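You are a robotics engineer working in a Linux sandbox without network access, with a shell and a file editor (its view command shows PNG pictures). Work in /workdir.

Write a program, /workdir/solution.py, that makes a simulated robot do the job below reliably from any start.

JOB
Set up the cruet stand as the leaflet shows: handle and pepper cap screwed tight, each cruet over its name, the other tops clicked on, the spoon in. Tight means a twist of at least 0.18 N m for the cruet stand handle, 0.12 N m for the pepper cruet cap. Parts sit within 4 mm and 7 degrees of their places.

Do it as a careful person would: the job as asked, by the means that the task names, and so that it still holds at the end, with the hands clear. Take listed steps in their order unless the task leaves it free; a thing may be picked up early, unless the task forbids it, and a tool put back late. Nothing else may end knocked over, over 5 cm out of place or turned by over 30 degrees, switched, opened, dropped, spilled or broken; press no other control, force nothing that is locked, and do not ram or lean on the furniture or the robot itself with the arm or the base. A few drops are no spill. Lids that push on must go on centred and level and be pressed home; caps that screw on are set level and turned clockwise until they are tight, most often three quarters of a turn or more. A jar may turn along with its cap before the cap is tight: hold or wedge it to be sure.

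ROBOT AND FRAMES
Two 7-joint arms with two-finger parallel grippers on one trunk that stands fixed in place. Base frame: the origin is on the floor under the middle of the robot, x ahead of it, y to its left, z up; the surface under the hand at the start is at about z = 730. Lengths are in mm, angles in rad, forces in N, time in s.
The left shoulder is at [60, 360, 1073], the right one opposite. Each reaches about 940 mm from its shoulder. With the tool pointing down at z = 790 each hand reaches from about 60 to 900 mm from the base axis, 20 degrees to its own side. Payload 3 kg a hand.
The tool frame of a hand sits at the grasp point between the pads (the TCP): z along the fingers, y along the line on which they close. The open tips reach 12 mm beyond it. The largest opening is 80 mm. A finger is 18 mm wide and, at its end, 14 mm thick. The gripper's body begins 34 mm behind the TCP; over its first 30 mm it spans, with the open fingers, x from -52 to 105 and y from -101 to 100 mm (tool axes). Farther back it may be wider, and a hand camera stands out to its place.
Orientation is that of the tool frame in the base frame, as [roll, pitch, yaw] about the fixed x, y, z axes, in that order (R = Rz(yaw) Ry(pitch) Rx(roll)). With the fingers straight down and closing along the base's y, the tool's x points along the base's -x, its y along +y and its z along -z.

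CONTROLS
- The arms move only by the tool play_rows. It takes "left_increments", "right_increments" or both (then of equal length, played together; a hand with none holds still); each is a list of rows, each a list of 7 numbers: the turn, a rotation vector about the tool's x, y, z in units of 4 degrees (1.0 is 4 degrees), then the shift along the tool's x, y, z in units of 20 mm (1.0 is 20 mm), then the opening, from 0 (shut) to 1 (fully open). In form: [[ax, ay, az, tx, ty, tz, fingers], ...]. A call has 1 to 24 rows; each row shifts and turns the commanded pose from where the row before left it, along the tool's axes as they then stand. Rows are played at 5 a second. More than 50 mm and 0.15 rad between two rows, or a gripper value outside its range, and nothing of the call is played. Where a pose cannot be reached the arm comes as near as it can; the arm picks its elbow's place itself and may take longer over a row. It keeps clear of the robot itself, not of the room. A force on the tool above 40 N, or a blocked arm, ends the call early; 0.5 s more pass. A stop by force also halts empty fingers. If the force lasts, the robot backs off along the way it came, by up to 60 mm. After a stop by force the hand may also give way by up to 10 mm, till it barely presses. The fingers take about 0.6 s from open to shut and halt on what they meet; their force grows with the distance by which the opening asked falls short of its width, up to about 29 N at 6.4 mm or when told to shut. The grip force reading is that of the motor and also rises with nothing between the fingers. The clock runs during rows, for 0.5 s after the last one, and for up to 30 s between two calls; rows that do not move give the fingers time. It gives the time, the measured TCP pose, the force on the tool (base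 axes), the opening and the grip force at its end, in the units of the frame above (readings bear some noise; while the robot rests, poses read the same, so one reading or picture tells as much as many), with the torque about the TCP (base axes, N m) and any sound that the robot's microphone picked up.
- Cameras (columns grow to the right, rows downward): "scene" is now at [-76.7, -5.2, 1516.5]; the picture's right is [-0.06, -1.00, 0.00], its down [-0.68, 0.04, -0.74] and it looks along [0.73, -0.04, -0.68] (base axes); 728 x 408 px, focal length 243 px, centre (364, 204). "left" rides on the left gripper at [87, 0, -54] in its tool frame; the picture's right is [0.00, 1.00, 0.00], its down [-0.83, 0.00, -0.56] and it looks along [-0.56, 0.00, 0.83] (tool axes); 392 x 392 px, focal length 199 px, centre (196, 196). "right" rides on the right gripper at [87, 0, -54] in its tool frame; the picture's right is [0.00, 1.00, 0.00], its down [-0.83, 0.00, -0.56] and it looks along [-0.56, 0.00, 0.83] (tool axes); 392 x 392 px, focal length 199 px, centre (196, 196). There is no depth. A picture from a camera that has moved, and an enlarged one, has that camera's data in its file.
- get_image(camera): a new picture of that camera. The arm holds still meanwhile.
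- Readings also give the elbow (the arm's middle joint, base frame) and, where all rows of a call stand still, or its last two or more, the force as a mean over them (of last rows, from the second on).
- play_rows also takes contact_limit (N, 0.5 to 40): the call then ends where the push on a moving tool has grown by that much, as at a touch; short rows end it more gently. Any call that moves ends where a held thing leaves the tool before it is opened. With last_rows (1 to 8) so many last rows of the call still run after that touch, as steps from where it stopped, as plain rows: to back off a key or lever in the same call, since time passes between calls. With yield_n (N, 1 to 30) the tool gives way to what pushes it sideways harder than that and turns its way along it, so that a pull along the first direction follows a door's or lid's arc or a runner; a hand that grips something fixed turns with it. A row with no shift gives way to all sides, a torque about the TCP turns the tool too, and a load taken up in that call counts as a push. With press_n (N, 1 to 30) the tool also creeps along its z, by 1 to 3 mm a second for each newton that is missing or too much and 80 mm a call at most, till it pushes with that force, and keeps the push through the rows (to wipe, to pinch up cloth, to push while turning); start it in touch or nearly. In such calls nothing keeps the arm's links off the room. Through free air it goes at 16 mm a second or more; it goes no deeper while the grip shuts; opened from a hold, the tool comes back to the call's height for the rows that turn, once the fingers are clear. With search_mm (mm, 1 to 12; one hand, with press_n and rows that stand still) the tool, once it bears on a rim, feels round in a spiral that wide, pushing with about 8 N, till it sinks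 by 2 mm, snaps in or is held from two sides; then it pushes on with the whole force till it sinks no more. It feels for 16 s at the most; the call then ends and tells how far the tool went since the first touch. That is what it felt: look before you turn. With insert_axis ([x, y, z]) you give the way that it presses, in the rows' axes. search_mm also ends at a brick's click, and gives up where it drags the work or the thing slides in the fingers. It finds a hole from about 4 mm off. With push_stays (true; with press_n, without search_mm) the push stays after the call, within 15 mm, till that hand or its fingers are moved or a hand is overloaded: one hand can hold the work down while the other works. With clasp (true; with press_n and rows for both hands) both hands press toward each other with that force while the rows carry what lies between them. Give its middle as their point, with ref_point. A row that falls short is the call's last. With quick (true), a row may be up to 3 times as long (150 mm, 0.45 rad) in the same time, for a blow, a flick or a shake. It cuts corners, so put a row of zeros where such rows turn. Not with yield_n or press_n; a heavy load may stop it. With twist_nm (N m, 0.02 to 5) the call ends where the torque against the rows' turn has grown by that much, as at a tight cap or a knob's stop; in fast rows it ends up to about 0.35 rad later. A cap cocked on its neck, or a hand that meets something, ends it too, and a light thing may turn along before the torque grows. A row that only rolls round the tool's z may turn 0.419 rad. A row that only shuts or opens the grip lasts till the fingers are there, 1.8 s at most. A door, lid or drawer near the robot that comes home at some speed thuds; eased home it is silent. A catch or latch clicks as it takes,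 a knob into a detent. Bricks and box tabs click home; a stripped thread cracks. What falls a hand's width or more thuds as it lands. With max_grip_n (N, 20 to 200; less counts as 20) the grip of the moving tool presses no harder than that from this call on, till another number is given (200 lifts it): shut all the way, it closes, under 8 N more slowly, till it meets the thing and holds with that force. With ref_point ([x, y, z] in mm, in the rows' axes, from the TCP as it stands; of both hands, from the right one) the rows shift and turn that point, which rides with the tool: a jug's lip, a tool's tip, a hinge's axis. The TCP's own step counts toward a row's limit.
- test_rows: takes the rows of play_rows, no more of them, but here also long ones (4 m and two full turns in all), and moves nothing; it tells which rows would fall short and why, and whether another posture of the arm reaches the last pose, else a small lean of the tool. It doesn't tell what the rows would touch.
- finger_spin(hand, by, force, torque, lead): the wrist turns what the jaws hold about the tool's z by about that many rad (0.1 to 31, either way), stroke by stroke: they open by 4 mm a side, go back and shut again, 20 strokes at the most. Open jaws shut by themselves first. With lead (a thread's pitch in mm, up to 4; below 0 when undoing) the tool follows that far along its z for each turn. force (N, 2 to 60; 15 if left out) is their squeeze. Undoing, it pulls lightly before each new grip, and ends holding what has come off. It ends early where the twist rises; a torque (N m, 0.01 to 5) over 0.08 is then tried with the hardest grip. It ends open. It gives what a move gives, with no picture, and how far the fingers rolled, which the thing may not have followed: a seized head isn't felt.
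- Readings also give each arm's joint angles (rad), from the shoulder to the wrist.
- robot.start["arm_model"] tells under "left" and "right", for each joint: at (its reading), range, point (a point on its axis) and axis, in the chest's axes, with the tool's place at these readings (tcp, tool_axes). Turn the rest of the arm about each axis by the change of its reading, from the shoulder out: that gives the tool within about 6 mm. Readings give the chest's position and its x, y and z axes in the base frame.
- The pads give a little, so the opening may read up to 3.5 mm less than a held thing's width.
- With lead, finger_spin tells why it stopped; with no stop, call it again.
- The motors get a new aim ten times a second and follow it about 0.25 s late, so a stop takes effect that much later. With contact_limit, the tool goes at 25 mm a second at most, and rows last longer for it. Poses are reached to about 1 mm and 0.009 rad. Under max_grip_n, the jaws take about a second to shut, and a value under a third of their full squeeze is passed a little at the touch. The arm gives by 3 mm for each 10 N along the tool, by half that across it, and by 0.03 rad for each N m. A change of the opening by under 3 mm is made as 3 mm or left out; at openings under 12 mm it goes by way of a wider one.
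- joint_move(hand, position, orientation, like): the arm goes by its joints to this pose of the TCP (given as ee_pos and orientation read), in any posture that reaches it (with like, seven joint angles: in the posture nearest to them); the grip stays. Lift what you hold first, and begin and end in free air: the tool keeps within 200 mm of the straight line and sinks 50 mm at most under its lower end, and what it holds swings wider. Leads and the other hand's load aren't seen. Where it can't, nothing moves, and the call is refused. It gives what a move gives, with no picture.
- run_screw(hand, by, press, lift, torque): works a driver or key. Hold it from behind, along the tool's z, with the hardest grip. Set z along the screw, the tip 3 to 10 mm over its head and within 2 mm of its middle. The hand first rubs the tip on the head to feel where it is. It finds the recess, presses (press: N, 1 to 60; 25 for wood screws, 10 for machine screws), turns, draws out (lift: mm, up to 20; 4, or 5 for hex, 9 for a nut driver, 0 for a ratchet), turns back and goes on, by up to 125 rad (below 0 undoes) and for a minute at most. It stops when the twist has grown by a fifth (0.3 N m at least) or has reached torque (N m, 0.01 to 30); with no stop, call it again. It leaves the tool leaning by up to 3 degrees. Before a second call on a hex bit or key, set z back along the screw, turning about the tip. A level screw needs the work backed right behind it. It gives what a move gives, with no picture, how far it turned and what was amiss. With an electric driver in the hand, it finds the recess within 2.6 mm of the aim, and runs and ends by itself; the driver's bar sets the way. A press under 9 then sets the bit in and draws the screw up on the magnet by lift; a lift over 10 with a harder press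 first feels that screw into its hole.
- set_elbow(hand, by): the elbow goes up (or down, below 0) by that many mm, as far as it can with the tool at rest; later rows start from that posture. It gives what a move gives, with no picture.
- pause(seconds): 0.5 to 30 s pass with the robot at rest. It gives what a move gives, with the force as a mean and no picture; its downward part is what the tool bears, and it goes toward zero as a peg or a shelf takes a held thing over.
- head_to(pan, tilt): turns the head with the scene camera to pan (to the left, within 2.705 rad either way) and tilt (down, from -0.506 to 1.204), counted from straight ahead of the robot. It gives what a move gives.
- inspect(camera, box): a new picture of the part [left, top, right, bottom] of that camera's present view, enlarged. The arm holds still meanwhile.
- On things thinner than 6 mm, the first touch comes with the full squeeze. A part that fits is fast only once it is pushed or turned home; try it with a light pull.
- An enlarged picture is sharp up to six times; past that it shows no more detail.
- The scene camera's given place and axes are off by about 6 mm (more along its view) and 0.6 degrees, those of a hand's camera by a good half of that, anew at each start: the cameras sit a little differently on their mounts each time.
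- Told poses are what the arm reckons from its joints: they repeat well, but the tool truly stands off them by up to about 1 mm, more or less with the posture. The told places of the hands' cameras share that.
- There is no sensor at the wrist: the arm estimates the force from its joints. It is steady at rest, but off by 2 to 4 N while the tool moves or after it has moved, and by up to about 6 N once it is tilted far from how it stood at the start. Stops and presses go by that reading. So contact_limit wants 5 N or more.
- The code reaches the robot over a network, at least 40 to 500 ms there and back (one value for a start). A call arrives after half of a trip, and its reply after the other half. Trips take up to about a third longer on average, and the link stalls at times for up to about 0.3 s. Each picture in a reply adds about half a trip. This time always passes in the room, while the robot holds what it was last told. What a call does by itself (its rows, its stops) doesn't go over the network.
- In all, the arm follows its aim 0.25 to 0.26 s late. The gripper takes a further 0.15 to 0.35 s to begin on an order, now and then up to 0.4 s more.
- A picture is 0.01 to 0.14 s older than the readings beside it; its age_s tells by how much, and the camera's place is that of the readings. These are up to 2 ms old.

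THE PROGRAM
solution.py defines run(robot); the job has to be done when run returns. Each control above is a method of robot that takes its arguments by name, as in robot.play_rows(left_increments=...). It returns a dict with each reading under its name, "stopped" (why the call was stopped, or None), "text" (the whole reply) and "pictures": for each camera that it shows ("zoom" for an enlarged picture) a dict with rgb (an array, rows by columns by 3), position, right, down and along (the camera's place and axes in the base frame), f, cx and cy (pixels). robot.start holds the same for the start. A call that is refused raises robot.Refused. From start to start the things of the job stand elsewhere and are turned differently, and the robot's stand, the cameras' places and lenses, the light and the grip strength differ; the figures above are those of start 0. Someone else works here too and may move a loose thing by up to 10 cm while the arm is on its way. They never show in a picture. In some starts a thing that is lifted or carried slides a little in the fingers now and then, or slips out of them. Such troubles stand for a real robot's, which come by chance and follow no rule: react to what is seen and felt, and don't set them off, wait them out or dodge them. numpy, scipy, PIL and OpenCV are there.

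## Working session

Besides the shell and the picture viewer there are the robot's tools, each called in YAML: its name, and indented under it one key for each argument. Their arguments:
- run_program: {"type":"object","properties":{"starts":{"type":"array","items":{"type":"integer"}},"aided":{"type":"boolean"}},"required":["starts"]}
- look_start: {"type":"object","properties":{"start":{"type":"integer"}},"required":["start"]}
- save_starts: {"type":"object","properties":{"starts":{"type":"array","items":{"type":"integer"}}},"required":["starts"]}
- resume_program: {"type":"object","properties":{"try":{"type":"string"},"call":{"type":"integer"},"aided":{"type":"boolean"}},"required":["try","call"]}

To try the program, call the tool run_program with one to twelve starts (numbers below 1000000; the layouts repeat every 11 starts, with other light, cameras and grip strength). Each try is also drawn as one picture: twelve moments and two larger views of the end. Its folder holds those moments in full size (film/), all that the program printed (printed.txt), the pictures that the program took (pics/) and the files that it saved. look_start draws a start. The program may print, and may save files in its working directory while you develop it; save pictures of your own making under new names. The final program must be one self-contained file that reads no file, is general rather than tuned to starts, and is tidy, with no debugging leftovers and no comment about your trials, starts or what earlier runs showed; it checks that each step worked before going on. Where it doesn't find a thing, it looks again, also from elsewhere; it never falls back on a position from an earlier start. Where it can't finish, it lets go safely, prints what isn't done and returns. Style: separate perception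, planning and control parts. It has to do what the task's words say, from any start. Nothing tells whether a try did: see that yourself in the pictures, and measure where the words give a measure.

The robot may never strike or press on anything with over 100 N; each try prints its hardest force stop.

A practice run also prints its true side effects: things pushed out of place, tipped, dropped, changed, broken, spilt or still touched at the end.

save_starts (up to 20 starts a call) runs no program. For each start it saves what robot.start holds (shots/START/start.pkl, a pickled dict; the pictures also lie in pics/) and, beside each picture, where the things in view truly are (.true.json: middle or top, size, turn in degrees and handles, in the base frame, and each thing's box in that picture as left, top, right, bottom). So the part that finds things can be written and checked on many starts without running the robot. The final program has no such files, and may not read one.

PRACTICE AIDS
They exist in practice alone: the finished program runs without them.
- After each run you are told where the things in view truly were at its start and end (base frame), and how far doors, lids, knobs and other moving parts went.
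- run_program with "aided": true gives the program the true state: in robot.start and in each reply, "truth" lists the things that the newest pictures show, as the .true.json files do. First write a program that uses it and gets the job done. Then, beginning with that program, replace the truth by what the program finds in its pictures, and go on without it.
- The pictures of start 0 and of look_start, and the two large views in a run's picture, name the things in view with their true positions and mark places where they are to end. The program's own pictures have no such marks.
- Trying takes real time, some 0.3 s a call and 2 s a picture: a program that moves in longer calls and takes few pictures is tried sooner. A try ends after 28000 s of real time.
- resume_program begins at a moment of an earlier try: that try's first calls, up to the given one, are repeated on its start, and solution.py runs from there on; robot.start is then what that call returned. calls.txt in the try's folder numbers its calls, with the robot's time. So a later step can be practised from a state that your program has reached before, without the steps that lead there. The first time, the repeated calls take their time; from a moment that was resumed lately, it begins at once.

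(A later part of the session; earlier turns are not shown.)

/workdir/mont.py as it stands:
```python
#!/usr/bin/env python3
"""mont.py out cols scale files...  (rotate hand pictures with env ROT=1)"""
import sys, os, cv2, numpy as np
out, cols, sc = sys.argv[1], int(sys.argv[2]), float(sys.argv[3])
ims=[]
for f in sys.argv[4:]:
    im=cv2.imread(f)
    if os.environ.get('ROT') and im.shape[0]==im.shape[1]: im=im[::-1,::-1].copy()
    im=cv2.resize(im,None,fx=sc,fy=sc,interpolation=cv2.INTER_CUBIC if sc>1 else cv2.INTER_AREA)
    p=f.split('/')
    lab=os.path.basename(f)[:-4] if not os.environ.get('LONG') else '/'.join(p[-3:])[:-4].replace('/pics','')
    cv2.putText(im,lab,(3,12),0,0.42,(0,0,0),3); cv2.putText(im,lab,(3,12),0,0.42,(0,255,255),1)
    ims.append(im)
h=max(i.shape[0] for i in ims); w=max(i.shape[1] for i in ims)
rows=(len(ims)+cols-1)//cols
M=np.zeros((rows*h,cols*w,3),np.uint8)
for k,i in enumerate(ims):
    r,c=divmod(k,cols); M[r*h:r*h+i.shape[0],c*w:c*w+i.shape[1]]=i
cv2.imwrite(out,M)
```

```bash
cd /workdir && cat src/c_perception.py
```

```text
# =============================================================================
# Perception
# =============================================================================

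CREAM_LEVEL = np.array([215.0, 208.0, 190.0])
# How the hues look once the cream name disc reads CREAM_LEVEL: the mean and the spread of the
# logarithms of red over green and of green over blue.  Steel stands for all greys.
HUES = [(YELLOW, 0.18, 0.08, 1.20, 0.30), (YELLOW, 0.12, 0.08, 0.72, 0.13),
        (RED, 1.10, 0.35, 0.09, 0.09), (RED, 0.42, 0.15, 0.11, 0.07),
        (STEEL, 0.03, 0.06, 0.11, 0.085), (BLUE, -0.22, 0.15, -0.47, 0.18),
        (WOOD, 0.25, 0.06, 0.38, 0.06), (WOOD, 0.42, 0.09, 0.52, 0.09),
        (BAIZE, -0.37, 0.13, 0.28, 0.08)]


def colour_shares(rgb):
    """How well each pixel goes with each colour; greys are told apart by their brightness."""
    r, g, b = np.moveaxis(np.log(rgb + np.float32(12)), -1, 0)
    shares = np.zeros((CLEAR + 1,) + r.shape, np.float32)
    for colour, warm, warm_spread, yellow, yellow_spread in HUES:
        off = ((r - g - warm) / warm_spread) ** 2 + ((g - b - yellow) / yellow_spread) ** 2
        shares[colour] += (1 + off / 6) ** -4
    shares /= shares.sum(0)
    light = (r + g + b) / 3
    shares[BLACK] = shares[STEEL] * np.interp(light, (2.75, 3.15, 4.6, 5.1), (0, 1, 1, 0))
    shares[[STEEL, CREAM]] = shares[STEEL] * np.interp(light, (3.7, 4.5), (0, 1))
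    return np.moveaxis(shares, 0, -1)


def sample(image, pixels):
    flat = pixels.reshape(-1, pixels.shape[-2], 2).astype(np.float32) - 0.5
    found = cv2.remap(image, flat, None, cv2.INTER_LINEAR, borderMode=cv2.BORDER_REPLICATE)
    return found.reshape(pixels.shape[:-1] + image.shape[2:])


def told_pose(picture):
    axes = np.stack([picture["right"], picture["down"], picture["along"]], 1)
    return pose_of(Rotation.from_matrix(axes).as_matrix(), picture["position"])


class Camera:
    """A hand's camera: its told place on the tool, how far that is off, and its colour gains."""

    def __init__(self, picture, tool):
        self.mount = inverse(tool) @ told_pose(picture)
        self.error, self.gain = np.eye(4), np.ones(3, np.float32)


Edges = namedtuple("Edges", "point normal offset weight length")


class View:
    """One picture of a hand's camera."""

    def __init__(self, camera, picture, tool, opening):
        self.camera, self.tool, self.gripper = camera, tool, gripper_bodies(tool, opening)
        self.told, self.f = told_pose(picture), picture["f"]
        self.centre = np.array([picture["cx"], picture["cy"]])
        self.rgb = cv2.GaussianBlur(np.asarray(picture["rgb"], np.float32), None, 0.7)
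        self.size, self.shares, self.masks = np.array(self.rgb.shape[1::-1]), None, {}

    @property
    def pose(self):
        return self.told @ self.camera.error

    def project(self, points):
        """The pixels of points, and how many pixels a millimetre takes there."""
        local = carry(inverse(self.pose), points)
        scale = self.f / np.maximum(local[..., 2:], 1)
        return local[..., :2] * scale + self.centre, scale[..., 0]

    def shows(self, points, border=3):
        pixels, _ = self.project(points)
        return ((pixels > border) & (pixels < self.size - border)).all(-1)

    def meets(self, body, rays, limit, margin):
        eye = carry(inverse(body.pose), self.pose[:3, 3])
        return body.shape.blocks(eye, rays @ body.pose[:3, :3], limit, margin)

    def colour_map(self, bodies):
        """The colours' shares, all zero beyond the picture and where known things are."""
        if self.shares is None:
            self.shares = (colour_shares(self.rgb * self.camera.gain) * 255).astype(np.uint8)
            self.shares[..., CLEAR] = 255
        cells = np.stack(np.meshgrid(*(np.arange(2, n, 4) for n in self.size)), -1)
        rays = unit(np.dstack([(cells - self.centre) / self.f, np.ones(cells.shape[:2])]))
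        rays, free = rays.reshape(-1, 3) @ self.pose[:3, :3].T, True
        for body in self.gripper + bodies:
            key = body.shape, body.pose.tobytes()
            if key not in self.masks:
                self.masks[key] = self.meets(body, rays, np.inf, 1.0)
            free = free & ~self.masks[key]
        free = cv2.resize(free.reshape(cells.shape[:2]).astype(np.uint8), tuple(self.size))
        return np.pad(self.shares * free[..., None], ((1, 1), (1, 1), (0, 0)))

    def visible_outline(self, body, bodies):
        lines = body.shape.outline(carry(inverse(body.pose), self.pose[:3, 3]), body.pose[2, :3])
        points = carry(body.pose, lines.point)
        rays = points - self.pose[:3, 3]
        seen = self.shows(points)
        for other in self.gripper + bodies:
            seen &= ~self.meets(other, unit(rays), np.linalg.norm(rays, axis=1) - 2.5, 0.7)
        return selected(lines, seen)

    def edges(self, lines, pose, reach):
        """For each outline point, the best edge in the picture within a reach of it."""
        points, normals = carry(pose, lines.point), lines.outward @ pose[:3, :3].T
        pixels, scale = self.project(points)
        across = (self.project(points + normals)[0] - pixels)[:, None]
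        pixel = 1 / scale[:, None]
        step = np.maximum(reach / 12, 0.35 * pixel)
        offsets = step * np.arange(-13, 14)
        fine, wide = np.maximum(step, 0.8 * pixel), np.maximum(step + 1.7 * pixel, 0.7)
        inner, before, after, outer = sample(self.rgb, pixels[:, None] + across * np.stack(
            [offsets + side for side in (-wide, -fine, fine, wide)])[..., None]) * self.camera.gain
        slope = np.linalg.norm(after - before, axis=-1)
        contrast = np.linalg.norm(outer - inner, axis=-1) / (30 + (outer + inner).mean(-1) / 2)
        rows = np.arange(len(points))
        within, without = colour_shares(np.stack([inner, outer]))[:, rows, :, lines.inside].swapaxes(0, 1)
        plain = lines.inside[:, None] == CLEAR
        agreement = np.where(plain, 0.8, 0.1 + 0.3 * within + 0.6 * np.maximum(within - without, 0))
        merit = (agreement * contrast ** 2 / (contrast ** 2 + 0.15 ** 2))[:, 1:-1]
        merit *= (slope[:, 1:-1] >= slope[:, :-2]) & (slope[:, 1:-1] > slope[:, 2:])
        best = (merit * np.exp(-(offsets[:, 1:-1] / (reach + pixel)) ** 2)).argmax(1)
        a, b, c = (slope[rows, best + k] for k in range(3))
        peak = np.clip((a - c) / (2 * (a + c - 2 * b) - 1e-6), -0.5, 0.5)
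        return Edges(points, normals, step[:, 0] * (best - 12 + peak), merit[rows, best],
                     lines.length * np.where(plain[:, 0], 0.35, 1))

    def noise(self, point):
        """How far an edge near a point may lie off for the picture's own reasons."""
        return 0.25 + 0.5 / self.project(point)[1]


def twist_rows(edges, about):
    """How edges move along their normals for a shift (mm) and a turn (degrees) about a point."""
    return np.hstack([edges.normal, np.radians(np.cross(edges.point - about, edges.normal))])


def twisted(twist, about):
    size = np.linalg.norm(twist[3:])
    return shift(twist[:3]) @ turn(twist[3:] / (size + 1e-12), size, about)


def trust(edges, residual, tolerance):
    return edges.weight * edges.length / (1 + (residual / tolerance) ** 2) ** 2


Fit = namedtuple("Fit", "pose support seen")
LOOSE = (20, 20, 20, 25, 25, 25)
LEVEL = (20, 20, 1e-3, 1e-4, 1e-4, 25)
FAR, NEAR = (6, 4, 2.5, 1.5, 1), (2.5, 1.5, 1)


def fit(body, views, bodies, spread=LOOSE, reaches=FAR, axes=np.eye(3), about=None):
    """Moves a body till its outline lies on the pictures' edges.

    `spread` tells how far it may shift along and turn about the given axes.  The result's
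    support is the part of the visible outline that has an edge; `seen` is that outline's length.
    """
    shape, pose = body
    about = carry(pose, shape.centre) if about is None else about
    prior = np.zeros((8, 7))
    prior[:6, :6] = np.kron(np.eye(2), axes.T) / np.reshape(spread, (6, 1))
    prior[6, 6] = 1 / shape.vagueness
    prior[7, 3:6] = pose[:3, 2] * 10 * shape.is_round
    state, support, seen = np.zeros(7), 0, 0
    for reach in reaches:
        found = [(view, view.visible_outline(Body(shape, pose), bodies)) for view in views
                 if view.shows(about, -shape.radius * view.project(about)[1])]
        found = [(view.edges(lines, pose, reach), view.noise(about))
                 for view, lines in found if len(lines.point)]
        if not found:
            return Fit(body.pose, 0, 0)
        edges = joined([edges for edges, _ in found])
        noise = np.concatenate([np.full(len(e.point), noise) for e, noise in found])
        rows = np.hstack([twist_rows(edges, about + state[:3]), np.ones((len(noise), 1))])
        change = np.append(np.zeros(6), state[6])
        for _ in range(5):
            weight = trust(edges, edges.offset - rows @ change, 0.6 * reach + noise) / noise ** 2 / 10
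            known = np.append(state[:6], 0)
            change = np.linalg.solve(rows.T * weight @ rows + prior.T @ prior,
                                     rows.T * weight @ edges.offset - prior.T @ prior @ known)
        pose = twisted(change[:6], about + state[:3]) @ pose
        state, seen = known + change, edges.length.sum()
        support = trust(edges, edges.offset - rows @ change, 3 * noise).sum() / seen
    return Fit(pose, support, seen)


def rough_places(part, views, bodies, region, floors, count):
    """The poses at rest within a region that match the pictures' colours best."""
    shape, grain, maps = part.shape, part.grain, [view.colour_map(bodies) for view in views]

    def read(k, pixels, moves, colour):
        """The shares of a colour and whether they are known, for each move of the pixels."""
        column, row = (np.clip(np.add.outer(*(np.clip(v[..., i], -9e3, 9e3).astype(np.int16)
                                              for v in (moves + 1, pixels + 0.5))),
                               0, maps[k].shape[1 - i] - 1) for i in (0, 1))
        index = (row.astype(np.int32) * maps[k].shape[1] + column) * (CLEAR + 1)
        return maps[k].take(index + np.int32(colour)), maps[k].take(index + CLEAR) > 0

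    def scores(group, turns):
        middle, gain, looks = group.mean(0), 0, np.zeros((len(group), len(turns)))
        for k, view in enumerate(views):
            if view.shows(middle, -shape.radius * view.project(middle)[1]):
                toward = unit(view.pose[:3, 3] - middle)
                points, outward, colours = map(
                    np.array, zip(*(shape.rough_outline(toward @ r, r[2]) for r in turns)))
                (inside, known_in), (outside, known_out) = (read(k, view.project(
                    middle + (points + side * grain * outward - part.anchor) @ turns.swapaxes(1, 2)
                )[0], view.project(group)[0] - view.project(middle)[0], colours)
                    for side in (-1.6, 2.2))
                known = known_in & known_out
                gain += (known * (inside.astype(np.int16) - outside)).mean(-1) / 255
                looks += known.mean(-1)
        return gain / (looks + 0.5)

    grid = np.stack(np.meshgrid(*(np.arange(a, b, 2.0 * grain) for a, b in zip(*region)), [0]), -1)
    found = []
    for tilt in part.tilts:
        steps = 1 if shape.is_round and tilt % 180 == 0 else int(np.clip(1.6 * shape.radius, 24, 96))
        turns = (turn(UP, np.arange(steps) * 360 / steps) @ turn(X, tilt))[:, :3, :3]
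        height = -((shape.points - part.anchor) @ turns[0, 2]).min()
        anchors = np.concatenate([grid.reshape(-1, 3) + (floor + height) * UP for floor in floors])
        if grain == 1:
            votes, looks = np.sum([read(k, np.zeros(2), view.project(anchors)[0], part.colour)
                                   for k, view in enumerate(views)], 0)
            votes = votes / 255 / (looks + 0.3)
            anchors = anchors[np.argsort(-votes)[:min((votes > 0.35).sum(), 8000)]]
        cells = anchors[:, :2] // (40 * np.sqrt(grain)) @ (1, 1000)
        for cell in np.unique(cells):
            group = anchors[cells == cell]
            table = scores(group, turns)
            i, j = np.unravel_index(np.argsort(-table, None)[:40], table.shape)
            found += zip(table[i, j], pose_of(turns[j], group[i] - turns[j] @ part.anchor))
    kept = []
    for score, pose in sorted(found, key=lambda entry: -entry[0]):
        if len(kept) == count or score < max([0.02] + [0.5 * best for best, _ in kept]):
            break
        if all(apart(shape, pose, other) > 10 * grain for _, other in kept):
            kept.append((score, pose))
    return [pose for _, pose in kept]


def apart(shape, a, b):
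    """How far the ends of a shape's axis lie from each other in two poses."""
    ends = [(0, 0, 0), 2 * shape.centre * UP]
    return np.linalg.norm(carry(a, ends) - carry(b, ends), axis=1).max()


def gap(body, bodies):
    """The least distance from a body to the others; below zero where it reaches into them."""
    points = carry(body.pose, body.shape.points)
    return min((shape.distance(carry(inverse(pose), points)).min() for shape, pose in bodies),
               default=np.inf)


def fit_resting(part, pose, views, bodies, board, reaches=FAR):
    """Fits a part as it usually rests on the ground, or freely if that explains clearly more."""
    shape, ground = part.shape, [Body(BOARD, board), Body(TABLE, board)]
    free = fit(Body(shape, pose), views, bodies, LOOSE, reaches)
    fits = [free._replace(support=free.support * 0.8 - 0.01 * abs(
        gap(Body(shape, free.pose), bodies + ground)))]
    for start in (free.pose, pose):
        axis, centre = start[:3, 2], carry(start, shape.centre)
        tilt = min(part.tilts, key=lambda usual: abs(usual - angle_between(axis, UP)))
        level = turn(UP, heading(np.cross(UP, axis) if tilt % 180 else start[:3, 0])) @ turn(X, tilt)
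        level = placed(level, centre - carry(level, shape.centre))
        level[2, 3] += floor_under(centre, board) - carry(level, shape.points)[:, 2].min()
        rest = fit(Body(shape, level), views, bodies, LEVEL, reaches[1:])
        if gap(Body(shape, rest.pose), bodies + ground) > -2:
            fits.append(rest._replace(support=rest.support * (1 if tilt == part.tilts[0] else 0.9)))
            if rest.support > fits[0].support:
                break
    return max(fits, key=merit)


def floor_under(point, board, margin=0):
    """The height of the board's or the table's top at a point."""
    on_board = (np.abs(carry(inverse(board), point)[:2]) < BOARD.solids[0].half[:2] - margin).all()
    return board[2, 3] + BOARD_THICKNESS * on_board


def merit(found):
    return found.support * found.seen ** 0.3


def balance(camera, view, base):
    """Sets a camera's colour gains from the cream name disc."""
    _, i, j = NAMES["mustard cruet"]
    ring = Turned.spun([12, PLATE], np.arange(40) * np.pi / 20) + (i * PITCH, j * PITCH, 0)
    camera.gain = (CREAM_LEVEL / np.percentile(
        sample(view.rgb, view.project(carry(base, ring))[0]), 65, 0)).astype(np.float32)


def calibrate(camera, views, base):
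    """Fits a camera's mount and the base's pose to pictures of the names from several sides.

    Gives the base's pose and the largest misfit of a picture.
    """
    prior = np.diag(1 / np.array([50, 50, 6, 1e-4, 1e-4, 20, 4, 4, 4, 0.5, 0.5, 0.5]) ** 2)
    camera.error, state = np.eye(4), np.zeros(12)
    for reach in (12, 8, 5, 3, 2, 1.5, 1):
        found, rows = [], []
        for view in views:
            lines = view.visible_outline(Body(BASE, base), [])
            found.append(view.edges(selected(lines, lines.inside != STEEL), base, reach))
            rows.append(np.hstack([twist_rows(found[-1], base[:3, 3]), -twist_rows(
                found[-1], view.pose[:3, 3]) @ np.kron(np.eye(2), view.pose[:3, :3])]))
        edges, rows, change = joined(found), np.vstack(rows), np.zeros(12)
        for _ in range(4):
            weight = trust(edges, edges.offset - rows @ change, reach + 0.5) / 2
            change = np.linalg.solve(rows.T * weight @ rows + prior,
                                     rows.T * weight @ edges.offset - prior @ state)
        base = twisted(change[:6], base[:3, 3]) @ base
        camera.error, state = camera.error @ twisted(change[6:], np.zeros(3)), state + change
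    fits = [fit(Body(BASE, base), [view], [], LEVEL, FAR) for view in views]
    return base, max(np.linalg.norm(one.pose[:3, 3] - base[:3, 3]) for one in fits)
```

```bash
cd /workdir && cat tmp/run.py dev/base0.py tmp/t2.py tmp/t3.py; ls runs; cat start0/pics/000_scene.json | head -40
```

```text
import pickle
def run(robot):
    st=robot.start; K={h:Kinematics(st,h) for h in ('left','right')}; data={'views':[],'truth':{}}
    mount={}
    def tool(r,h): return pose_of(Rotation.from_euler('xyz',r[h+'_orientation']).as_matrix(),r[h+'_ee_pos'])
    def cam(p): return pose_of(np.stack([p['right'],p['down'],p['along']],1),p['position'])
    for h in K: mount[h]=inverse(tool(st,h))@cam(st['pictures'][h])
    last={'r':st}
    def note(r):
        for t in r.get('truth',[]): data['truth'][t['name']]=t
    note(st)
    def go(h,T):
        q,m,_=K[h].best(T,near=np.array(last['r'][h+'_joint angles']))
        if m[0]<0.05: print('unreachable',h,T[:3,3].round()); return False
        try: last['r']=robot.joint_move(hand=h,position=T[:3,3].tolist(),orientation=Rotation.from_matrix(T[:3,:3]).as_euler('xyz').tolist(),like=q[0].tolist())
        except robot.Refused as e: print('refused',h,T[:3,3].round(),e); return False
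        return True
    def snap(h,tag,P=None,rad=None):
        r=last['r']; T=tool(r,h); c=carry(inverse(T@mount[h]),P) if P is not None else None
        if P is None: a=robot.get_image(camera=h); p=a['pictures'][h]
        else:
            half=np.clip(199*rad/c[2],33,196); u=np.clip(196+199*c[:2]/c[2],half,392-half)
            a=robot.inspect(camera=h,box=[*(u-half),*(u+half)]); p=a['pictures']['zoom']
        note(a); data['views'].append(dict(tag=tag,hand=h,tool=T,opening=r[h+'_gripper_width'],pic=dict(p)))
    def looking(h,P,az,lean,roll,dist,off=10):
        T=pointing(az,lean,roll); C=T@mount[h]; ray=np.cos(np.radians(off))*C[:3,2]-np.sin(np.radians(off))*C[:3,1]
        return placed(T,P-dist*ray-C[:3,3])
    for h,s in (('left',1),('right',-1)):
        go(h,placed(pointing(0,20,180),(640,s*300,1150))); snap(h,'first')
    B=np.array([*data['truth']['cruet stand base']['centre'][:2],742.])
    for h,s in (('left',1),('right',-1)):
        o='right' if h=='left' else 'left'
        go(o,placed(pointing(0,20,180),(500,-s*450,1150)))
        for cx,cy in ((-20,330),(-70,70)):
            T=pointing(-s*10,20,180); T=placed(T,B+[cx,s*cy,470]-(T@mount[h])[:3,3]); go(h,T)
            for x in (-110,120):
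                for y in (110,380): snap(h,'survey',B+[x,s*y,0],165)
            if cy==70: snap(h,'cal',B+[0,0,14],85)
        for az,lean,roll,d in ((-s*20,30,180,260),(-s*85,40,180,270),(s*15,55,180,270),(-s*70,10,0,300),(0,0,0,300),(-s*30,5,180,260)):
            if go(h,looking(h,B+[0,0,14],az,lean,roll,d)): snap(h,'cal',B+[0,0,14],80)
    pickle.dump(data,open('data.pkl','wb'))
import json, pickle
import numpy as np
from scipy.spatial.transform import Rotation as Rot
CAM_P = np.array([87., 0, -54]); 
CAM_R = np.array([[0,1,0],[-0.827,0,-0.5622],[-0.5622,0,0.827]]).T
def unit(v):
    v=np.asarray(v,float); return v/np.linalg.norm(v)
def proj(p, X):
    d = np.asarray(X,float)-p["position"]
    z = d@p["along"]
    return np.stack([p["cx"]+p["f"]*(d@p["right"])/z, p["cy"]+p["f"]*(d@p["down"])/z],-1)
def tool(az, tilt, roll=0):
    """fingers lean by tilt from straight down toward azimuth az (deg); camera on the low/near side"""
    return (Rot.from_euler('z',az,degrees=True)*Rot.from_euler('y',180-tilt,degrees=True)*Rot.from_euler('z',roll,degrees=True)).as_matrix()
class Dev:
    def __init__(s, robot):
        s.r=robot; s.last=robot.start; s.log=open('log.txt','a'); s.grip={h:(0 if robot.start[h+'_finger_force']>10 else robot.start[h+'_gripper_width']/80) for h in ('left','right')}; s.grip={h:min(1,g) for h,g in s.grip.items()}; s.cmd={'left':None,'right':None}
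    def aim(s,h): return s.cmd[h] or s.pose(h)
    def note(s,*a): print(*a,file=s.log,flush=True)
    def call(s,name,**k):
        r=getattr(s.r,name)(**k)
        if 'left_ee_pos' in r: s.last=r
        return r
    def pose(s,h):
        return np.array(s.last[h+'_ee_pos']), Rot.from_euler('xyz',s.last[h+'_orientation']).as_matrix()
    def rows(s,h,p,R,g=None,v=40,w=0.13,frm=None):
        p0,R0=frm or s.aim(h); g=s.grip[h] if g is None else g
        rv=Rot.from_matrix(R0.T@R).as_rotvec()
        n=int(max(1,np.ceil(np.linalg.norm(p-p0)/v),np.ceil(np.linalg.norm(rv)/w)))
        rows=[];Rk=R0
        for k in range(n):
            rows.append([*(rv/n/np.radians(4)),*(Rk.T@(p-p0)/n/20),g]); Rk=Rk@Rot.from_rotvec(rv/n).as_matrix()
        return [[float(x) for x in r] for r in rows]
    def move(s,h,p,R=None,g=None,v=40,w=0.13,**k):
        p=np.asarray(p,float)
        if R is None: R=s.aim(h)[1]
        rows=s.rows(h,p,R,g,v,w)
        if g is not None: s.grip[h]=g
        for i in range(0,len(rows),24):
            r=s.call('play_rows',**{h+'_increments':rows[i:i+24]},**k)
            if r['stopped']: s.note('stopped',r['stopped']); break
        p1,R1=s.pose(h); s.cmd[h]=None if r['stopped'] or 'press_n' in k or np.linalg.norm(p1-p)>6 else (p,R)
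        s.note('move',h,p.round(1),'err',(p1-p).round(1),np.degrees(Rot.from_matrix(R.T@R1).magnitude()).round(2),'F',s.last[h+'_ft_force'],'w',s.last[h+'_gripper_width'])
        return r
    def jmove(s,h,p,R,**k):
        r=s.call('joint_move',hand=h,position=[float(x) for x in p],orientation=[float(x) for x in Rot.from_matrix(R).as_euler('xyz')],**k)
        s.cmd[h]=(np.array(p,float),R); s.note('jmove',h,np.round(p,1),s.last[h+'_joint angles']); return r
    def cam(s,h):
        p,R=s.pose(h); C=R@CAM_R
        return dict(position=p+R@CAM_P,right=C[:,0],down=C[:,1],along=C[:,2],f=199.,cx=196,cy=196)
    def zoom(s,h,X,half,name=None):
        c=s.cam(h); u=proj(c,X); r=max(33,c['f']*half/((np.array(X)-c['position'])@c['along']))
        u=np.clip(u,r,392-r)
        pic=s.call('inspect',camera=h,box=[float(u[0]-r),float(u[1]-r),float(u[0]+r),float(u[1]+r)])['pictures']['zoom']
        if name: pickle.dump(pic,open(name+'.pkl','wb'))
        return pic
    def view(s,h,X,d,R,off=0):
        """camera d from X, X off degrees toward the picture's top"""
        C=R@CAM_R; a=np.radians(off); ray=np.cos(a)*C[:,2]-np.sin(a)*C[:,1]
        return np.array(X)-d*ray-R@CAM_P
import sys; sys.path.insert(0,'dev'); from lib import *
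g=load('a','b','c'); globals().update(g)
old=pickle.load(open('tmp/cals.pkl','rb')); out={}
for s in range(11):
    T,cams,V=views_of(g,s); o={}; txt=''
    for h in cams:
        _,cams[h].gain,B=old[s][h]
        C=[v for v in V if v.tag=='cal' and v.hand==h]
        if s==1 and h=='left': C=C[:3]
        S=[v for v in V if v.tag=='survey' and v.hand==h and v.shows(B[:3,3],20)][:1]
        B,mis=calibrate(cams[h],C+S,B); m,r=step_between(np.eye(4),cams[h].error)
        o[h]=(cams[h].error,cams[h].gain,B)
        txt+=' | %s %s %.1f mis %.2f'%(h[0],(B[:3,3]-[*T['cruet stand base']['centre'][:2],741.7]).round(1),heading(B[:3,0]),mis)
    out[s]=o; print(s,txt)
pickle.dump(out,open('tmp/cals.pkl','wb'))
import sys; sys.path.insert(0,'dev'); from lib import *
g=load('a','b','c'); globals().update(g)
cals=pickle.load(open('tmp/cals.pkl','rb')); res={}
for s in map(int,sys.argv[1:]):
    T,cams,V=views_of(g,s); t00=t0=time.time()
    for h in cams: cams[h].error,cams[h].gain,B=cals[s][h]
    F=[v for v in V if v.tag=='first']; S=[v for v in V if v.tag=='survey']
    W={}; o=[]
    z=B[2,3]-12
    f=fit(Body(BOARD,rough_places(PARTS['board'],F,[],(B[:2,3]-110,B[:2,3]+110),[z],1)[0]),F,[],LEVEL,(20,10)+FAR); P=f.pose; P=P@turn(UP,180*(P[0,0]<0)); W['board']=Body(BOARD,P); W['holders']=Body(HOLDERS,P); c=P[:2,3]
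    o.append('board %s %.2f %.0fs'%((c-T[tname('board')]['centre'][:2]).round(),f.support,time.time()-t0)); t0=time.time()
    t=T[tname('leaflet')]; W['leaflet']=Body(LEAFLET,placed(turn(UP,t['yaw']+90),[*t['centre'][:2],z]))
    W['base']=Body(BASE,B)
    for n in ['frame','mustard lid','oil stopper','vinegar stopper','oil cruet','vinegar cruet','handle','spoon','mustard cruet','pepper cap','pepper cruet']:
        t0=time.time(); part=PARTS[n]
        others=[b for k,b in W.items() if k!='board']
        f=max((fit_resting(part,p,S,others,W['board'].pose) for p in rough_places(part,S,others,(c-(230,480),c+(260,480)),[z,z+6,z+12,z+17],5)),key=merit,default=None)
        if f is None: o.append(n+' NONE'); continue
        W[n]=Body(part.shape,f.pose); t=T[tname(n)]
        e=carry(f.pose,part.shape.centre)-t['centre']
        dt=angle_between(f.pose[:3,2],UP)-t['tilt']; o.append('%s %.2f'%(n.replace(' cruet','').replace('mustard ','').replace(' stopper','St'),f.support)+(' %s t%+.0f'%(e.round(),dt) if np.linalg.norm(e)>2.5 or abs(dt)>6 else ''))
    print(s,' | '.join(o[1:]),round(time.time()-t00),flush=True)
    pickle.dump({k:b.pose for k,b in W.items()},open(f'tmp/w{s}.pkl','wb'))
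002_start1
003_start0
004_start0
004_start1
004_start10
004_start2
004_start3
004_start4
004_start5
004_start6
004_start7
004_start8
004_start9
005_start0
006_start0
007_start0
008_start0
009_start0
010_start0
011_start0
012_start0
013_start0
014_start0
015_start0
016_start0
017_start0
018_start0
019_start0
020_start0
021_start0
022_start22
023_start23
023_start24
023_start25
023_start26
023_start27
023_start28
023_start29
023_start30
023_start31
023_start32
{"position": [-76.7, -5.2, 1516.5], "right": [-0.0602, -0.9982, 0.0], "down": [-0.676, 0.0408, -0.7357], "along": [0.7344, -0.0443, -0.6773], "f": 243.3, "cx": 364.0, "cy": 204.0, "age_s": 0.047}
```

View /workdir/start0/pics/000_scene.png

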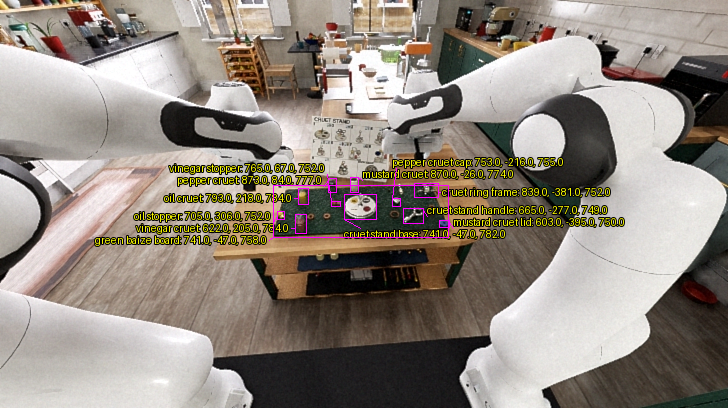

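```bash
cd /workdir && ls runs/002_start1/pics runs/003_start0/pics | head -60; ls pics; cat shots/0/pics/000_scene.true.json | head -80
```

```text
runs/002_start1/pics:
000_left.json
000_left.png
000_right.json
000_right.png
000_scene.json
000_scene.png

runs/003_start0/pics:
000_left.json
000_left.png
000_right.json
000_right.png
000_scene.json
000_scene.png
001_zoom.json
001_zoom.png
002_zoom.json
002_zoom.png
003_zoom.json
003_zoom.png
004_zoom.json
004_zoom.png
005_zoom.json
005_zoom.png
{"time_s": 0.0, "things": [{"name": "cruet stand base", "centre": [741.0, -47.0, 782.0], "size": [148.0, 148.0, 80.0], "yaw": -91.0, "tilt": 0, "foot_top_z": [742.0, 822.0], "box": [344, 194, 376, 219]}, {"name": "cruet ring frame", "centre": [839.0, -381.0, 752.0], "size": [104.0, 104.0, 21.0], "yaw": 88.0, "tilt": 0, "foot_top_z": [742.0, 763.0], "box": [414, 183, 438, 197]}, {"name": "oil cruet", "centre": [793.0, 218.0, 784.0], "size": [38.0, 38.0, 84.0], "yaw": -1.0, "tilt": 0, "foot_top_z": [742.0, 826.0], "box": [298, 188, 308, 204]}, {"name": "vinegar cruet", "centre": [622.0, 205.0, 784.0], "size": [38.0, 38.0, 84.0], "yaw": -77.0, "tilt": 0, "foot_top_z": [742.0, 826.0], "box": [295, 214, 306, 233]}, {"name": "pepper cruet", "centre": [873.0, 84.0, 777.0], "size": [38.0, 38.0, 70.0], "yaw": 131.0, "tilt": 0, "foot_top_z": [742.0, 812.0], "box": [328, 178, 336, 192]}, {"name": "mustard cruet", "centre": [870.0, -26.0, 774.0], "size": [38.0, 38.0, 64.0], "yaw": 7.0, "tilt": 0, "foot_top_z": [742.0, 806.0], "box": [350, 177, 358, 192]}, {"name": "mustard spoon", "centre": [851.0, -253.0, 751.0], "size": [17.0, 17.0, 68.0], "yaw": -92.0, "tilt": 95, "foot_top_z": [739.0, 764.0]}, {"name": "cruet stand handle", "centre": [665.0, -277.0, 749.0], "size": [48.0, 18.0, 115.0], "yaw":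 36.0, "tilt": 92, "foot_top_z": [735.0, 763.0], "box": [403, 208, 423, 223]}, {"name": "oil stopper", "centre": [705.0, 306.0, 752.0], "size": [23.0, 23.0, 37.0], "yaw": 164.0, "tilt": 82, "foot_top_z": [737.0, 768.0], "box": [277, 211, 284, 219]}, {"name": "vinegar stopper", "centre": [765.0, 67.0, 752.0], "size": [21.0, 21.0, 43.0], "yaw": -2.0, "tilt": 91, "foot_top_z": [740.0, 765.0], "box": [331, 201, 340, 206]}, {"name": "pepper cruet cap", "centre": [753.0, -216.0, 755.0], "size": [34.0, 34.0, 26.0], "yaw": 173.0, "tilt": 0, "foot_top_z": [742.0, 768.0], "box": [392, 198, 400, 206]}, {"name": "mustard cruet lid", "centre": [603.0, -395.0, 750.0], "size": [38.0, 38.0, 16.0], "yaw": -141.0, "tilt": 0, "foot_top_z": [742.0, 758.0], "box": [439, 220, 449, 227]}, {"name": "green baize board", "centre": [741.0, -47.0, 758.0], "size": [740.0, 300.0, 56.0], "yaw": -91.0, "tilt": 0, "foot_top_z": [730.0, 786.0], "box": [273, 185, 448, 237]}]}
```

```bash
cd /workdir && python mont.py tmp/a.png 3 0.8 runs/003_start0/pics/00[1-5]_zoom.png && python -c "
from PIL import Image; print(Image.open('tmp/a.png').size)"
```

```text
(1746, 652)
```

View /workdir/tmp/a.png

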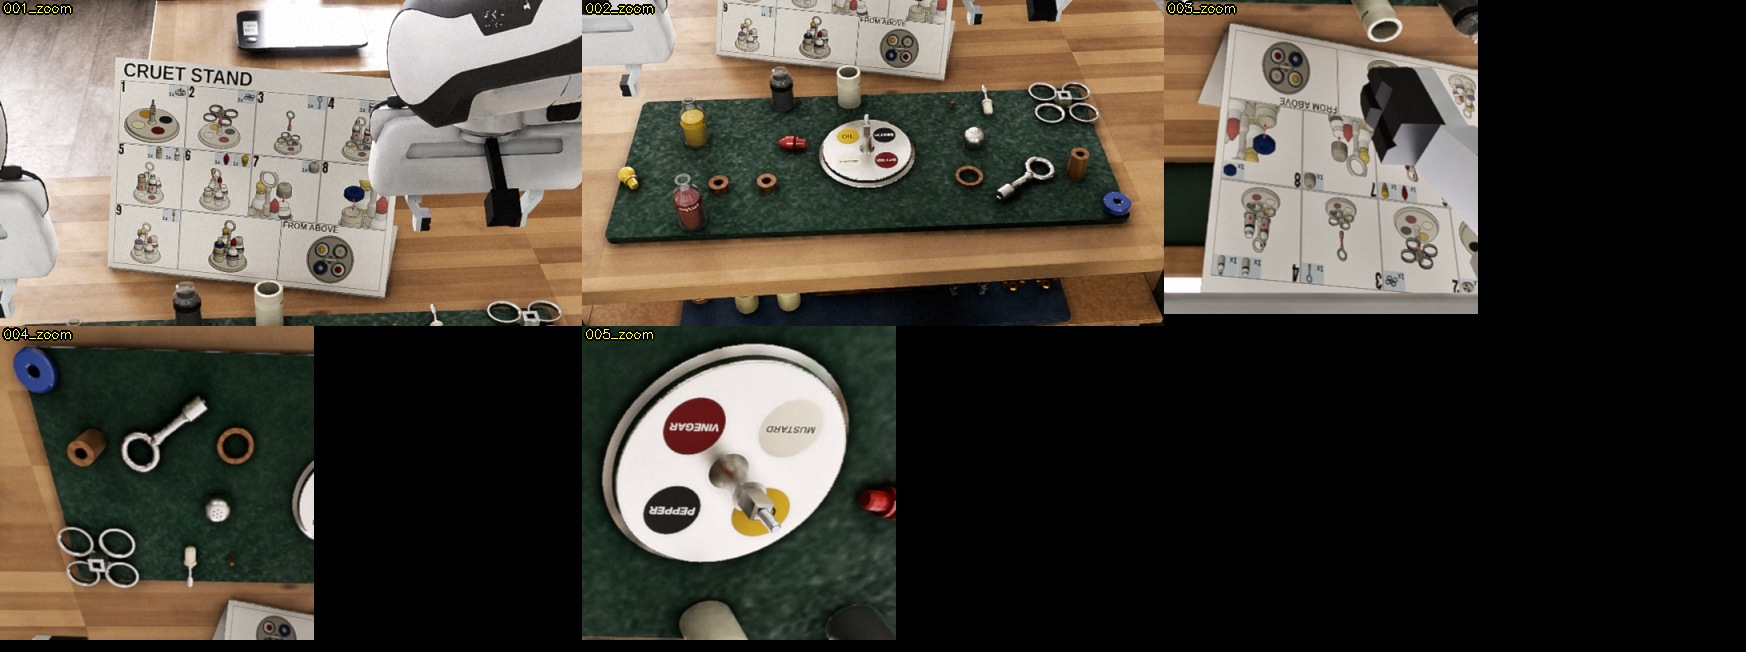

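```bash
cd /workdir && ls runs/012_start0 runs/021_start0; for i in 010 011 012 013 014 015 016 017 018 019 020 021; do echo "== $i"; wc -l runs/${i}_start0/calls.txt; head -c 700 runs/${i}_start0/printed.txt; done
```

```text
runs/012_start0:
calls.txt
film
film.png
log.txt
pics
printed.txt
solution.py

runs/021_start0:
calls.txt
film
film.png
log.txt
pics
printed.txt
solution.py
== 010
102 runs/010_start0/calls.txt
== 011
136 runs/011_start0/calls.txt
== 012
167 runs/012_start0/calls.txt
== 013
124 runs/013_start0/calls.txt
== 014
130 runs/014_start0/calls.txt
Traceback (most recent call last):
  File "solution.py", line 151, in run
    d.see(h,d.pose(h)[0],45,'p1'); d.move(h,[700,-160,900],tool(90,65,180)); R=tool(90,65,180)
    ~~~~~^^^^^^^^^^^^^^^^^^^^^^^^
  File "solution.py", line 137, in see
    pic=s.zoom(h,X,half); pic['hand']=h; pickle.dump(pic,open(name+'.pkl','wb'))
  File "solution.py", line 52, in zoom
    c=s.cam(h); u=proj(c,X); r=max(33,c['f']*half/((np.array(X)-c['position'])@c['along']))
  File "solution.py", line 50== 015
155 runs/015_start0/calls.txt
== 016
260 runs/016_start0/calls.txt
== 017
299 runs/017_start0/calls.txt
== 018
366 runs/018_start0/calls.txt
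== 019
256 runs/019_start0/calls.txt
== 020
165 runs/020_start0/calls.txt
== 021
214 runs/021_start0/calls.txt
```

```bash
cd /workdir && cat dev/exp0.py; tail -32 runs/021_start0/calls.txt | cut -c1-220; export OMP_NUM_THREADS=1 OPENBLAS_NUM_THREADS=1; time python tmp/t2.py
```

```text
STD=('clock','left_','right_','chest','head pan','left joints','right joints')
def rz(a): return Rot.from_euler('z',a,degrees=True).as_matrix()
class X(Dev):
    def call(s,name,**k):
        r=super().call(name,**k); s.n=getattr(s,'n',0)+1
        extra=[l for l in r['text'].split('\n') if not l.startswith(STD) and 'cx and cy' not in l]
        if extra: s.note('   >',s.n,name,' | '.join(extra)[:400])
        return r
    def st(s,h,tag=''):
        p,R=s.pose(h); L=s.last
        s.note(tag,s.n,'t',L['clock'],h,p.round(1),'az',np.degrees(np.arctan2(-R[0,1],R[1,1])).round(1),'F',L[h+'_ft_force'],'M',L[h+'_moment'],'w',L[h+'_gripper_width'],'gf',L[h+'_finger_force'])
    def jaws(s,h,w,**k):
        s.grip[h]=w/80; s.call('play_rows',**{h+'_increments':[[0,0,0,0,0,0,w/80]]*3},**k); s.st(h,'jaws')
    def arc(s,h,c,deg,dz=0,step=5,**k):
        p,R=s.aim(h); n=int(np.ceil(abs(deg)/step)); rows=[]; c=np.array(c,float); cur=(p,R)
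        for i in range(1,n+1):
            Q=rz(deg*i/n); nx=(c+Q@(p-c)+[0,0,dz*i/n],Q@R); rows+=s.rows(h,*nx,frm=cur,w=0.41); cur=nx
        r=s.call('play_rows',**{h+'_increments':rows},**k); s.cmd[h]=None if r['stopped'] or 'press_n' in k else cur; s.st(h,'arc'); return r
    def press(s,h,f,n=8,**k):
        p,R=s.pose(h)
        r=s.call('play_rows',**{h+'_increments':[[0,0,0,0,0,0,s.grip[h]]]*n},press_n=f,insert_axis=[float(x) for x in R.T@[0,0,-1]],**k); s.cmd[h]=None; s.st(h,'press'); return r
    def rel(s,h,dv,**k):
        return s.move(h,s.aim(h)[0]+dv,**k)
    def see(s,h,X,half,name):
        pic=s.zoom(h,X,half); pic['hand']=h; pickle.dump(pic,open(name+'.pkl','wb'))
    def scene(s,X,name,half=90):
        c=s.r.start['pictures'].get('scene') or s.call('get_image',camera='scene')['pictures']['scene']; u=proj(c,X)
        pic=s.call('inspect',camera='scene',box=[float(u[0]-60),float(u[1]-34),float(u[0]+60),float(u[1]+34)])['pictures']['zoom']
S=np.array([741.35,-48.15,741.7]); YAW=-1.26
def seat(i,j): return S+rz(YAW)@[28.28*i,28.28*j,14]
183 377.2 s pause
184 377.5 s get_image
185 379.4 s play_rows
186 381.2 s pause
187 381.4 s get_image
188 383.1 s play_rows
189 384.2 s play_rows
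190 386.0 s pause
191 386.3 s get_image
192 387.6 s play_rows
193 389.3 s pause
194 389.6 s get_image
195 391.1 s play_rows
196 392.8 s pause
197 393.1 s get_image
198 394.8 s play_rows
199 396.5 s pause
200 396.8 s get_image
201 398.6 s play_rows
202 399.8 s play_rows
203 401.6 s pause
204 401.8 s get_image
205 403.1 s play_rows
206 405.0 s pause
207 405.3 s get_image
208 406.6 s play_rows
209 408.4 s pause
210 408.6 s get_image
211 410.5 s play_rows
212 412.3 s pause
213 412.5 s get_image
214 414.9 s play_rows
0  | l [0.9 0.5 0.8] -1.4 mis 1.21 | r [0.  0.8 0.6] -1.3 mis 0.86
1  | l [ 66.1 -17.8  -0.4] 3.0 mis 0.77 | r [-0.6 -0.2  0.4] 1.4 mis 0.82
2  | l [-0.9  0.6  0.5] -0.0 mis 0.53 | r [ 0.1 -0.1 -0.1] 0.1 mis 0.73
3  | l [0.9 0.2 1.4] 0.1 mis 1.03 | r [ 0.5 -0.2  0. ] 0.0 mis 0.76
4  | l [-0.1 -1.6  2.1] -0.1 mis 0.64 | r [0.2 0.  0.1] 0.1 mis 0.68
5  | l [-1.5  1.2  1.4] 1.4 mis 0.65 | r [-0.6 -0.4 -0. ] 1.4 mis 0.63
6  | l [-0.3 -0.7  0.8] 0.0 mis 0.90 | r [ 0.3 -0.4 -0.1] -0.0 mis 0.70
7  | l [ 0.4 -1.1  0.5] 0.0 mis 0.52 | r [ 0.2 -0.3 -0.9] -0.0 mis 0.54
8  | l [ 0.6 -1.   1. ] 0.1 mis 0.85 | r [ 0.4 -0.3  0.3] -0.0 mis 0.74
9  | l [ 0.3 -0.8  1. ] 0.6 mis 0.99 | r [-0.6  0.5  0.3] 0.6 mis 0.67
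10  | l [-1.1 -0.8  1. ] -0.1 mis 0.80 | r [ 0.9  1.3 -1. ] 0.0 mis 1.50
real	0m43.840s
user	0m43.149s
sys	0m0.243s
```

```bash
cd /workdir && for i in 009 010 012 017 018 021; do echo "== $i"; sed -n '/^def run/,$p' runs/${i}_start0/solution.py | cut -c1-260; done; grep -h '>' runs/0{08,09,10,16,17,18,20,21}_start0/log.txt | cut -c1-420 | awk '{$2="";print}' | sort | uniq | awk 'NR%3==0' | head -24
```

```text
== 009
def run(robot):
    d=X(robot); h='right'
    go(d,'left',[450,520,1120],tool(0,0))
    F=np.array([838.7,-381.7,741.7]); R=tool(-2.3,15)
    d.jaws(h,34); go(d,h,F+[0,0,70],R); d.move(h,F+[0,0,24.5],R,v=15); d.jaws(h,0)
    d.rel(h,[0,0,110],v=25); R=tool(YAW,15); d.move(h,S+[0,0,24.5+95],R)
    d.see(h,S+[0,0,90],60,'f1')
    d.move(h,S+[0,0,24.5+43],R,v=5,contact_limit=8); d.st(h,'down'); d.press(h,8); d.jaws(h,34); d.rel(h,[0,0,80])
    # handle
    a=unit([0.6047,-0.7965,0]); B=np.array([664.4,-276.4,748.5])-57.5*a
    az=np.degrees(np.arctan2(-a[1],-a[0])); al=30
    R=tool(az,al,180); G=B+55*a; G[2]=741.7+16
    d.jaws(h,30); go(d,h,G+[0,0,50],R); d.move(h,G,R,v=12,contact_limit=8); d.jaws(h,0)
    p,R=d.pose(h); a3=unit(a+[0,0,-0.035]); B[2]=741.7+9
    bt=R.T@(B-p); at=R.T@a3; d.note('inhand',bt,at)
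    d.rel(h,[0,0,150],v=25); d.see(h,d.pose(h)[0],60,'h1')
    beta=np.degrees(np.arccos(-at[2])); R=tool(60,beta); d.note(beta,R@at)
    top=S+[0,0,80]
    go(d,h,top+[0,0,25]-R@bt,R); d.move(h,top+[0,0,5]-R@bt,R,v=10); d.see(h,top,30,'h2')
    d.move(h,top+[0,0,-14]-R@bt,R,v=2,contact_limit=6); d.st(h,'down'); d.note('bottom at',d.pose(h)[0]+d.pose(h)[1]@bt-S)
    d.press(h,6); d.note('bottom at',d.pose(h)[0]+d.pose(h)[1]@bt-S); d.see(h,top,30,'h3')
    for i in range(3):
        d.arc(h,S,-30,press_n=6,insert_axis=[float(x) for x in -at]); d.note('bottom at',d.pose(h)[0]+d.pose(h)[1]@bt-S)
    d.see(h,top,30,'h4')
    d.jaws(h,30); d.call('pause',seconds=1); d.see(h,top,70,'h5')
== 010
def run(robot):
    d=X(robot); h='right'; C=np.array([740.3,-50.3,741.7])
    p,R=d.pose(h); d.move(h,p-R[:,2]*50)
    d.move(h,d.aim(h)[0]+[0,0,80])
    R=tool(83,0); go(d,h,C+[0,0,215],R); d.move(h,C+[0,0,177],v=10)
    for k in range(4):
        d.jaws(h,0); d.press(h,10,n=4)
        stop=False
        for i in range(6):
            r=d.arc(h,d.aim(h)[0],-30,step=6,press_n=10,twist_nm=0.25)
            if r['stopped']: stop=True; break
        d.call('pause',seconds=1); d.st(h,'rest')
        d.call('get_image',camera='scene'); d.note([ (t['name'],t['centre'],t['yaw']) for t in d.call('get_image',camera='right')['truth'] if 'stand' in t['name']])
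        d.jaws(h,30); d.st(h,'open')
        if stop: break
        p,R=d.pose(h); d.move(h,C+[0,0,205]); d.arc(h,C,180,step=20); d.move(h,C+[0,0,176],v=10)
== 012
def run(robot):
    d=X(robot); h='right'; C=np.array([740.3,-50.3,741.7])
    d.press(h,25,n=4,push_stays=True)
    for i in range(14):
        r=d.arc(h,d.pose(h)[0],-3,step=1,press_n=25,push_stays=True)
        d.call('pause',seconds=1); d.st(h,'rest'); tr(d)
    d.jaws(h,30); d.st(h,'open'); tr(d)
== 017
def run(robot):
    d=X(robot); h='right'; d.grip[h]=46/80
    T=np.array([769.1,-74.1,755.7]); R=tool(110,60,180); G=T+[0,0,66+10]-R[:,2]*6
    d.move(h,G,R,v=5,w=0.08)
    ax=[float(x) for x in R.T@[0,0,-1]]
    for k in range(26):
        d.jaws(h,0)
        r=d.arc(h,T,-32,step=4,press_n=10,insert_axis=ax,twist_nm=0.3)
        if k==0: d.note(r['text'])
        d.jaws(h,44)
        if k%2==0 or r['stopped']: tr(d)
        if r['stopped']: break
        d.rel(h,[0,0,9]); d.cmd[h]=None; G[2]-=0.1
        d.move(h,G,R,w=0.13)
== 018
def run(robot):
    d=X(robot); h='right'; d.grip[h]=44/80
    T=np.array([769.1,-74.1,755.7]); R=tool(105,60,180); G=T+[0,0,60+10]-R[:,2]*4
    d.cmd[h]=None; d.move(h,G,R,v=5,w=0.08); tr(d)
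    for f,side in ((10,0),(20,0),(28,0),(20,0.3),(25,0.4)):
        d.note('--- press',f,side)
        ax=[float(x) for x in R.T@unit([0,side,-1])]
        d.jaws(h,0); d.call('pause',seconds=1); d.st(h,'gripped')
        d.call('play_rows',right_increments=[[0,0,0,0,0,0,0]]*5,press_n=f,insert_axis=ax,push_stays=True); d.cmd[h]=None; d.call('pause',seconds=1); d.st(h,'pressed')
        for i in range(2):
            r=d.arc(h,T,-10,step=1.5,press_n=f,insert_axis=ax,push_stays=True); d.call('pause',seconds=1); d.st(h,'rest')
        d.jaws(h,44); d.call('pause',seconds=1); d.st(h,'open')
        tr(d)
        d.rel(h,[0,0,20]); d.cmd[h]=None
        d.move(h,G,R,w=0.13,v=10)
== 021
def run(robot):
    d=X(robot); h='right'; L='left'; d.grip[L]=0
    def rd(tag):
        r=d.call('pause',seconds=1); p,R=d.pose(h); d.note(tag,'az',np.degrees(np.arctan2(-R[0,1],R[1,1])).round(1),'R',r['right_moment'],'L',r['left_moment'],tr(d))
    rd('open'); d.jaws(h,0); rd('shut')
    for k in range(4):
        for i in range(3):
            d.arc(h,d.aim(h)[0],-3,step=1.5); rd('step')
        d.jaws(h,44); rd('open'); d.jaws(h,0)
>  get_image taken
```

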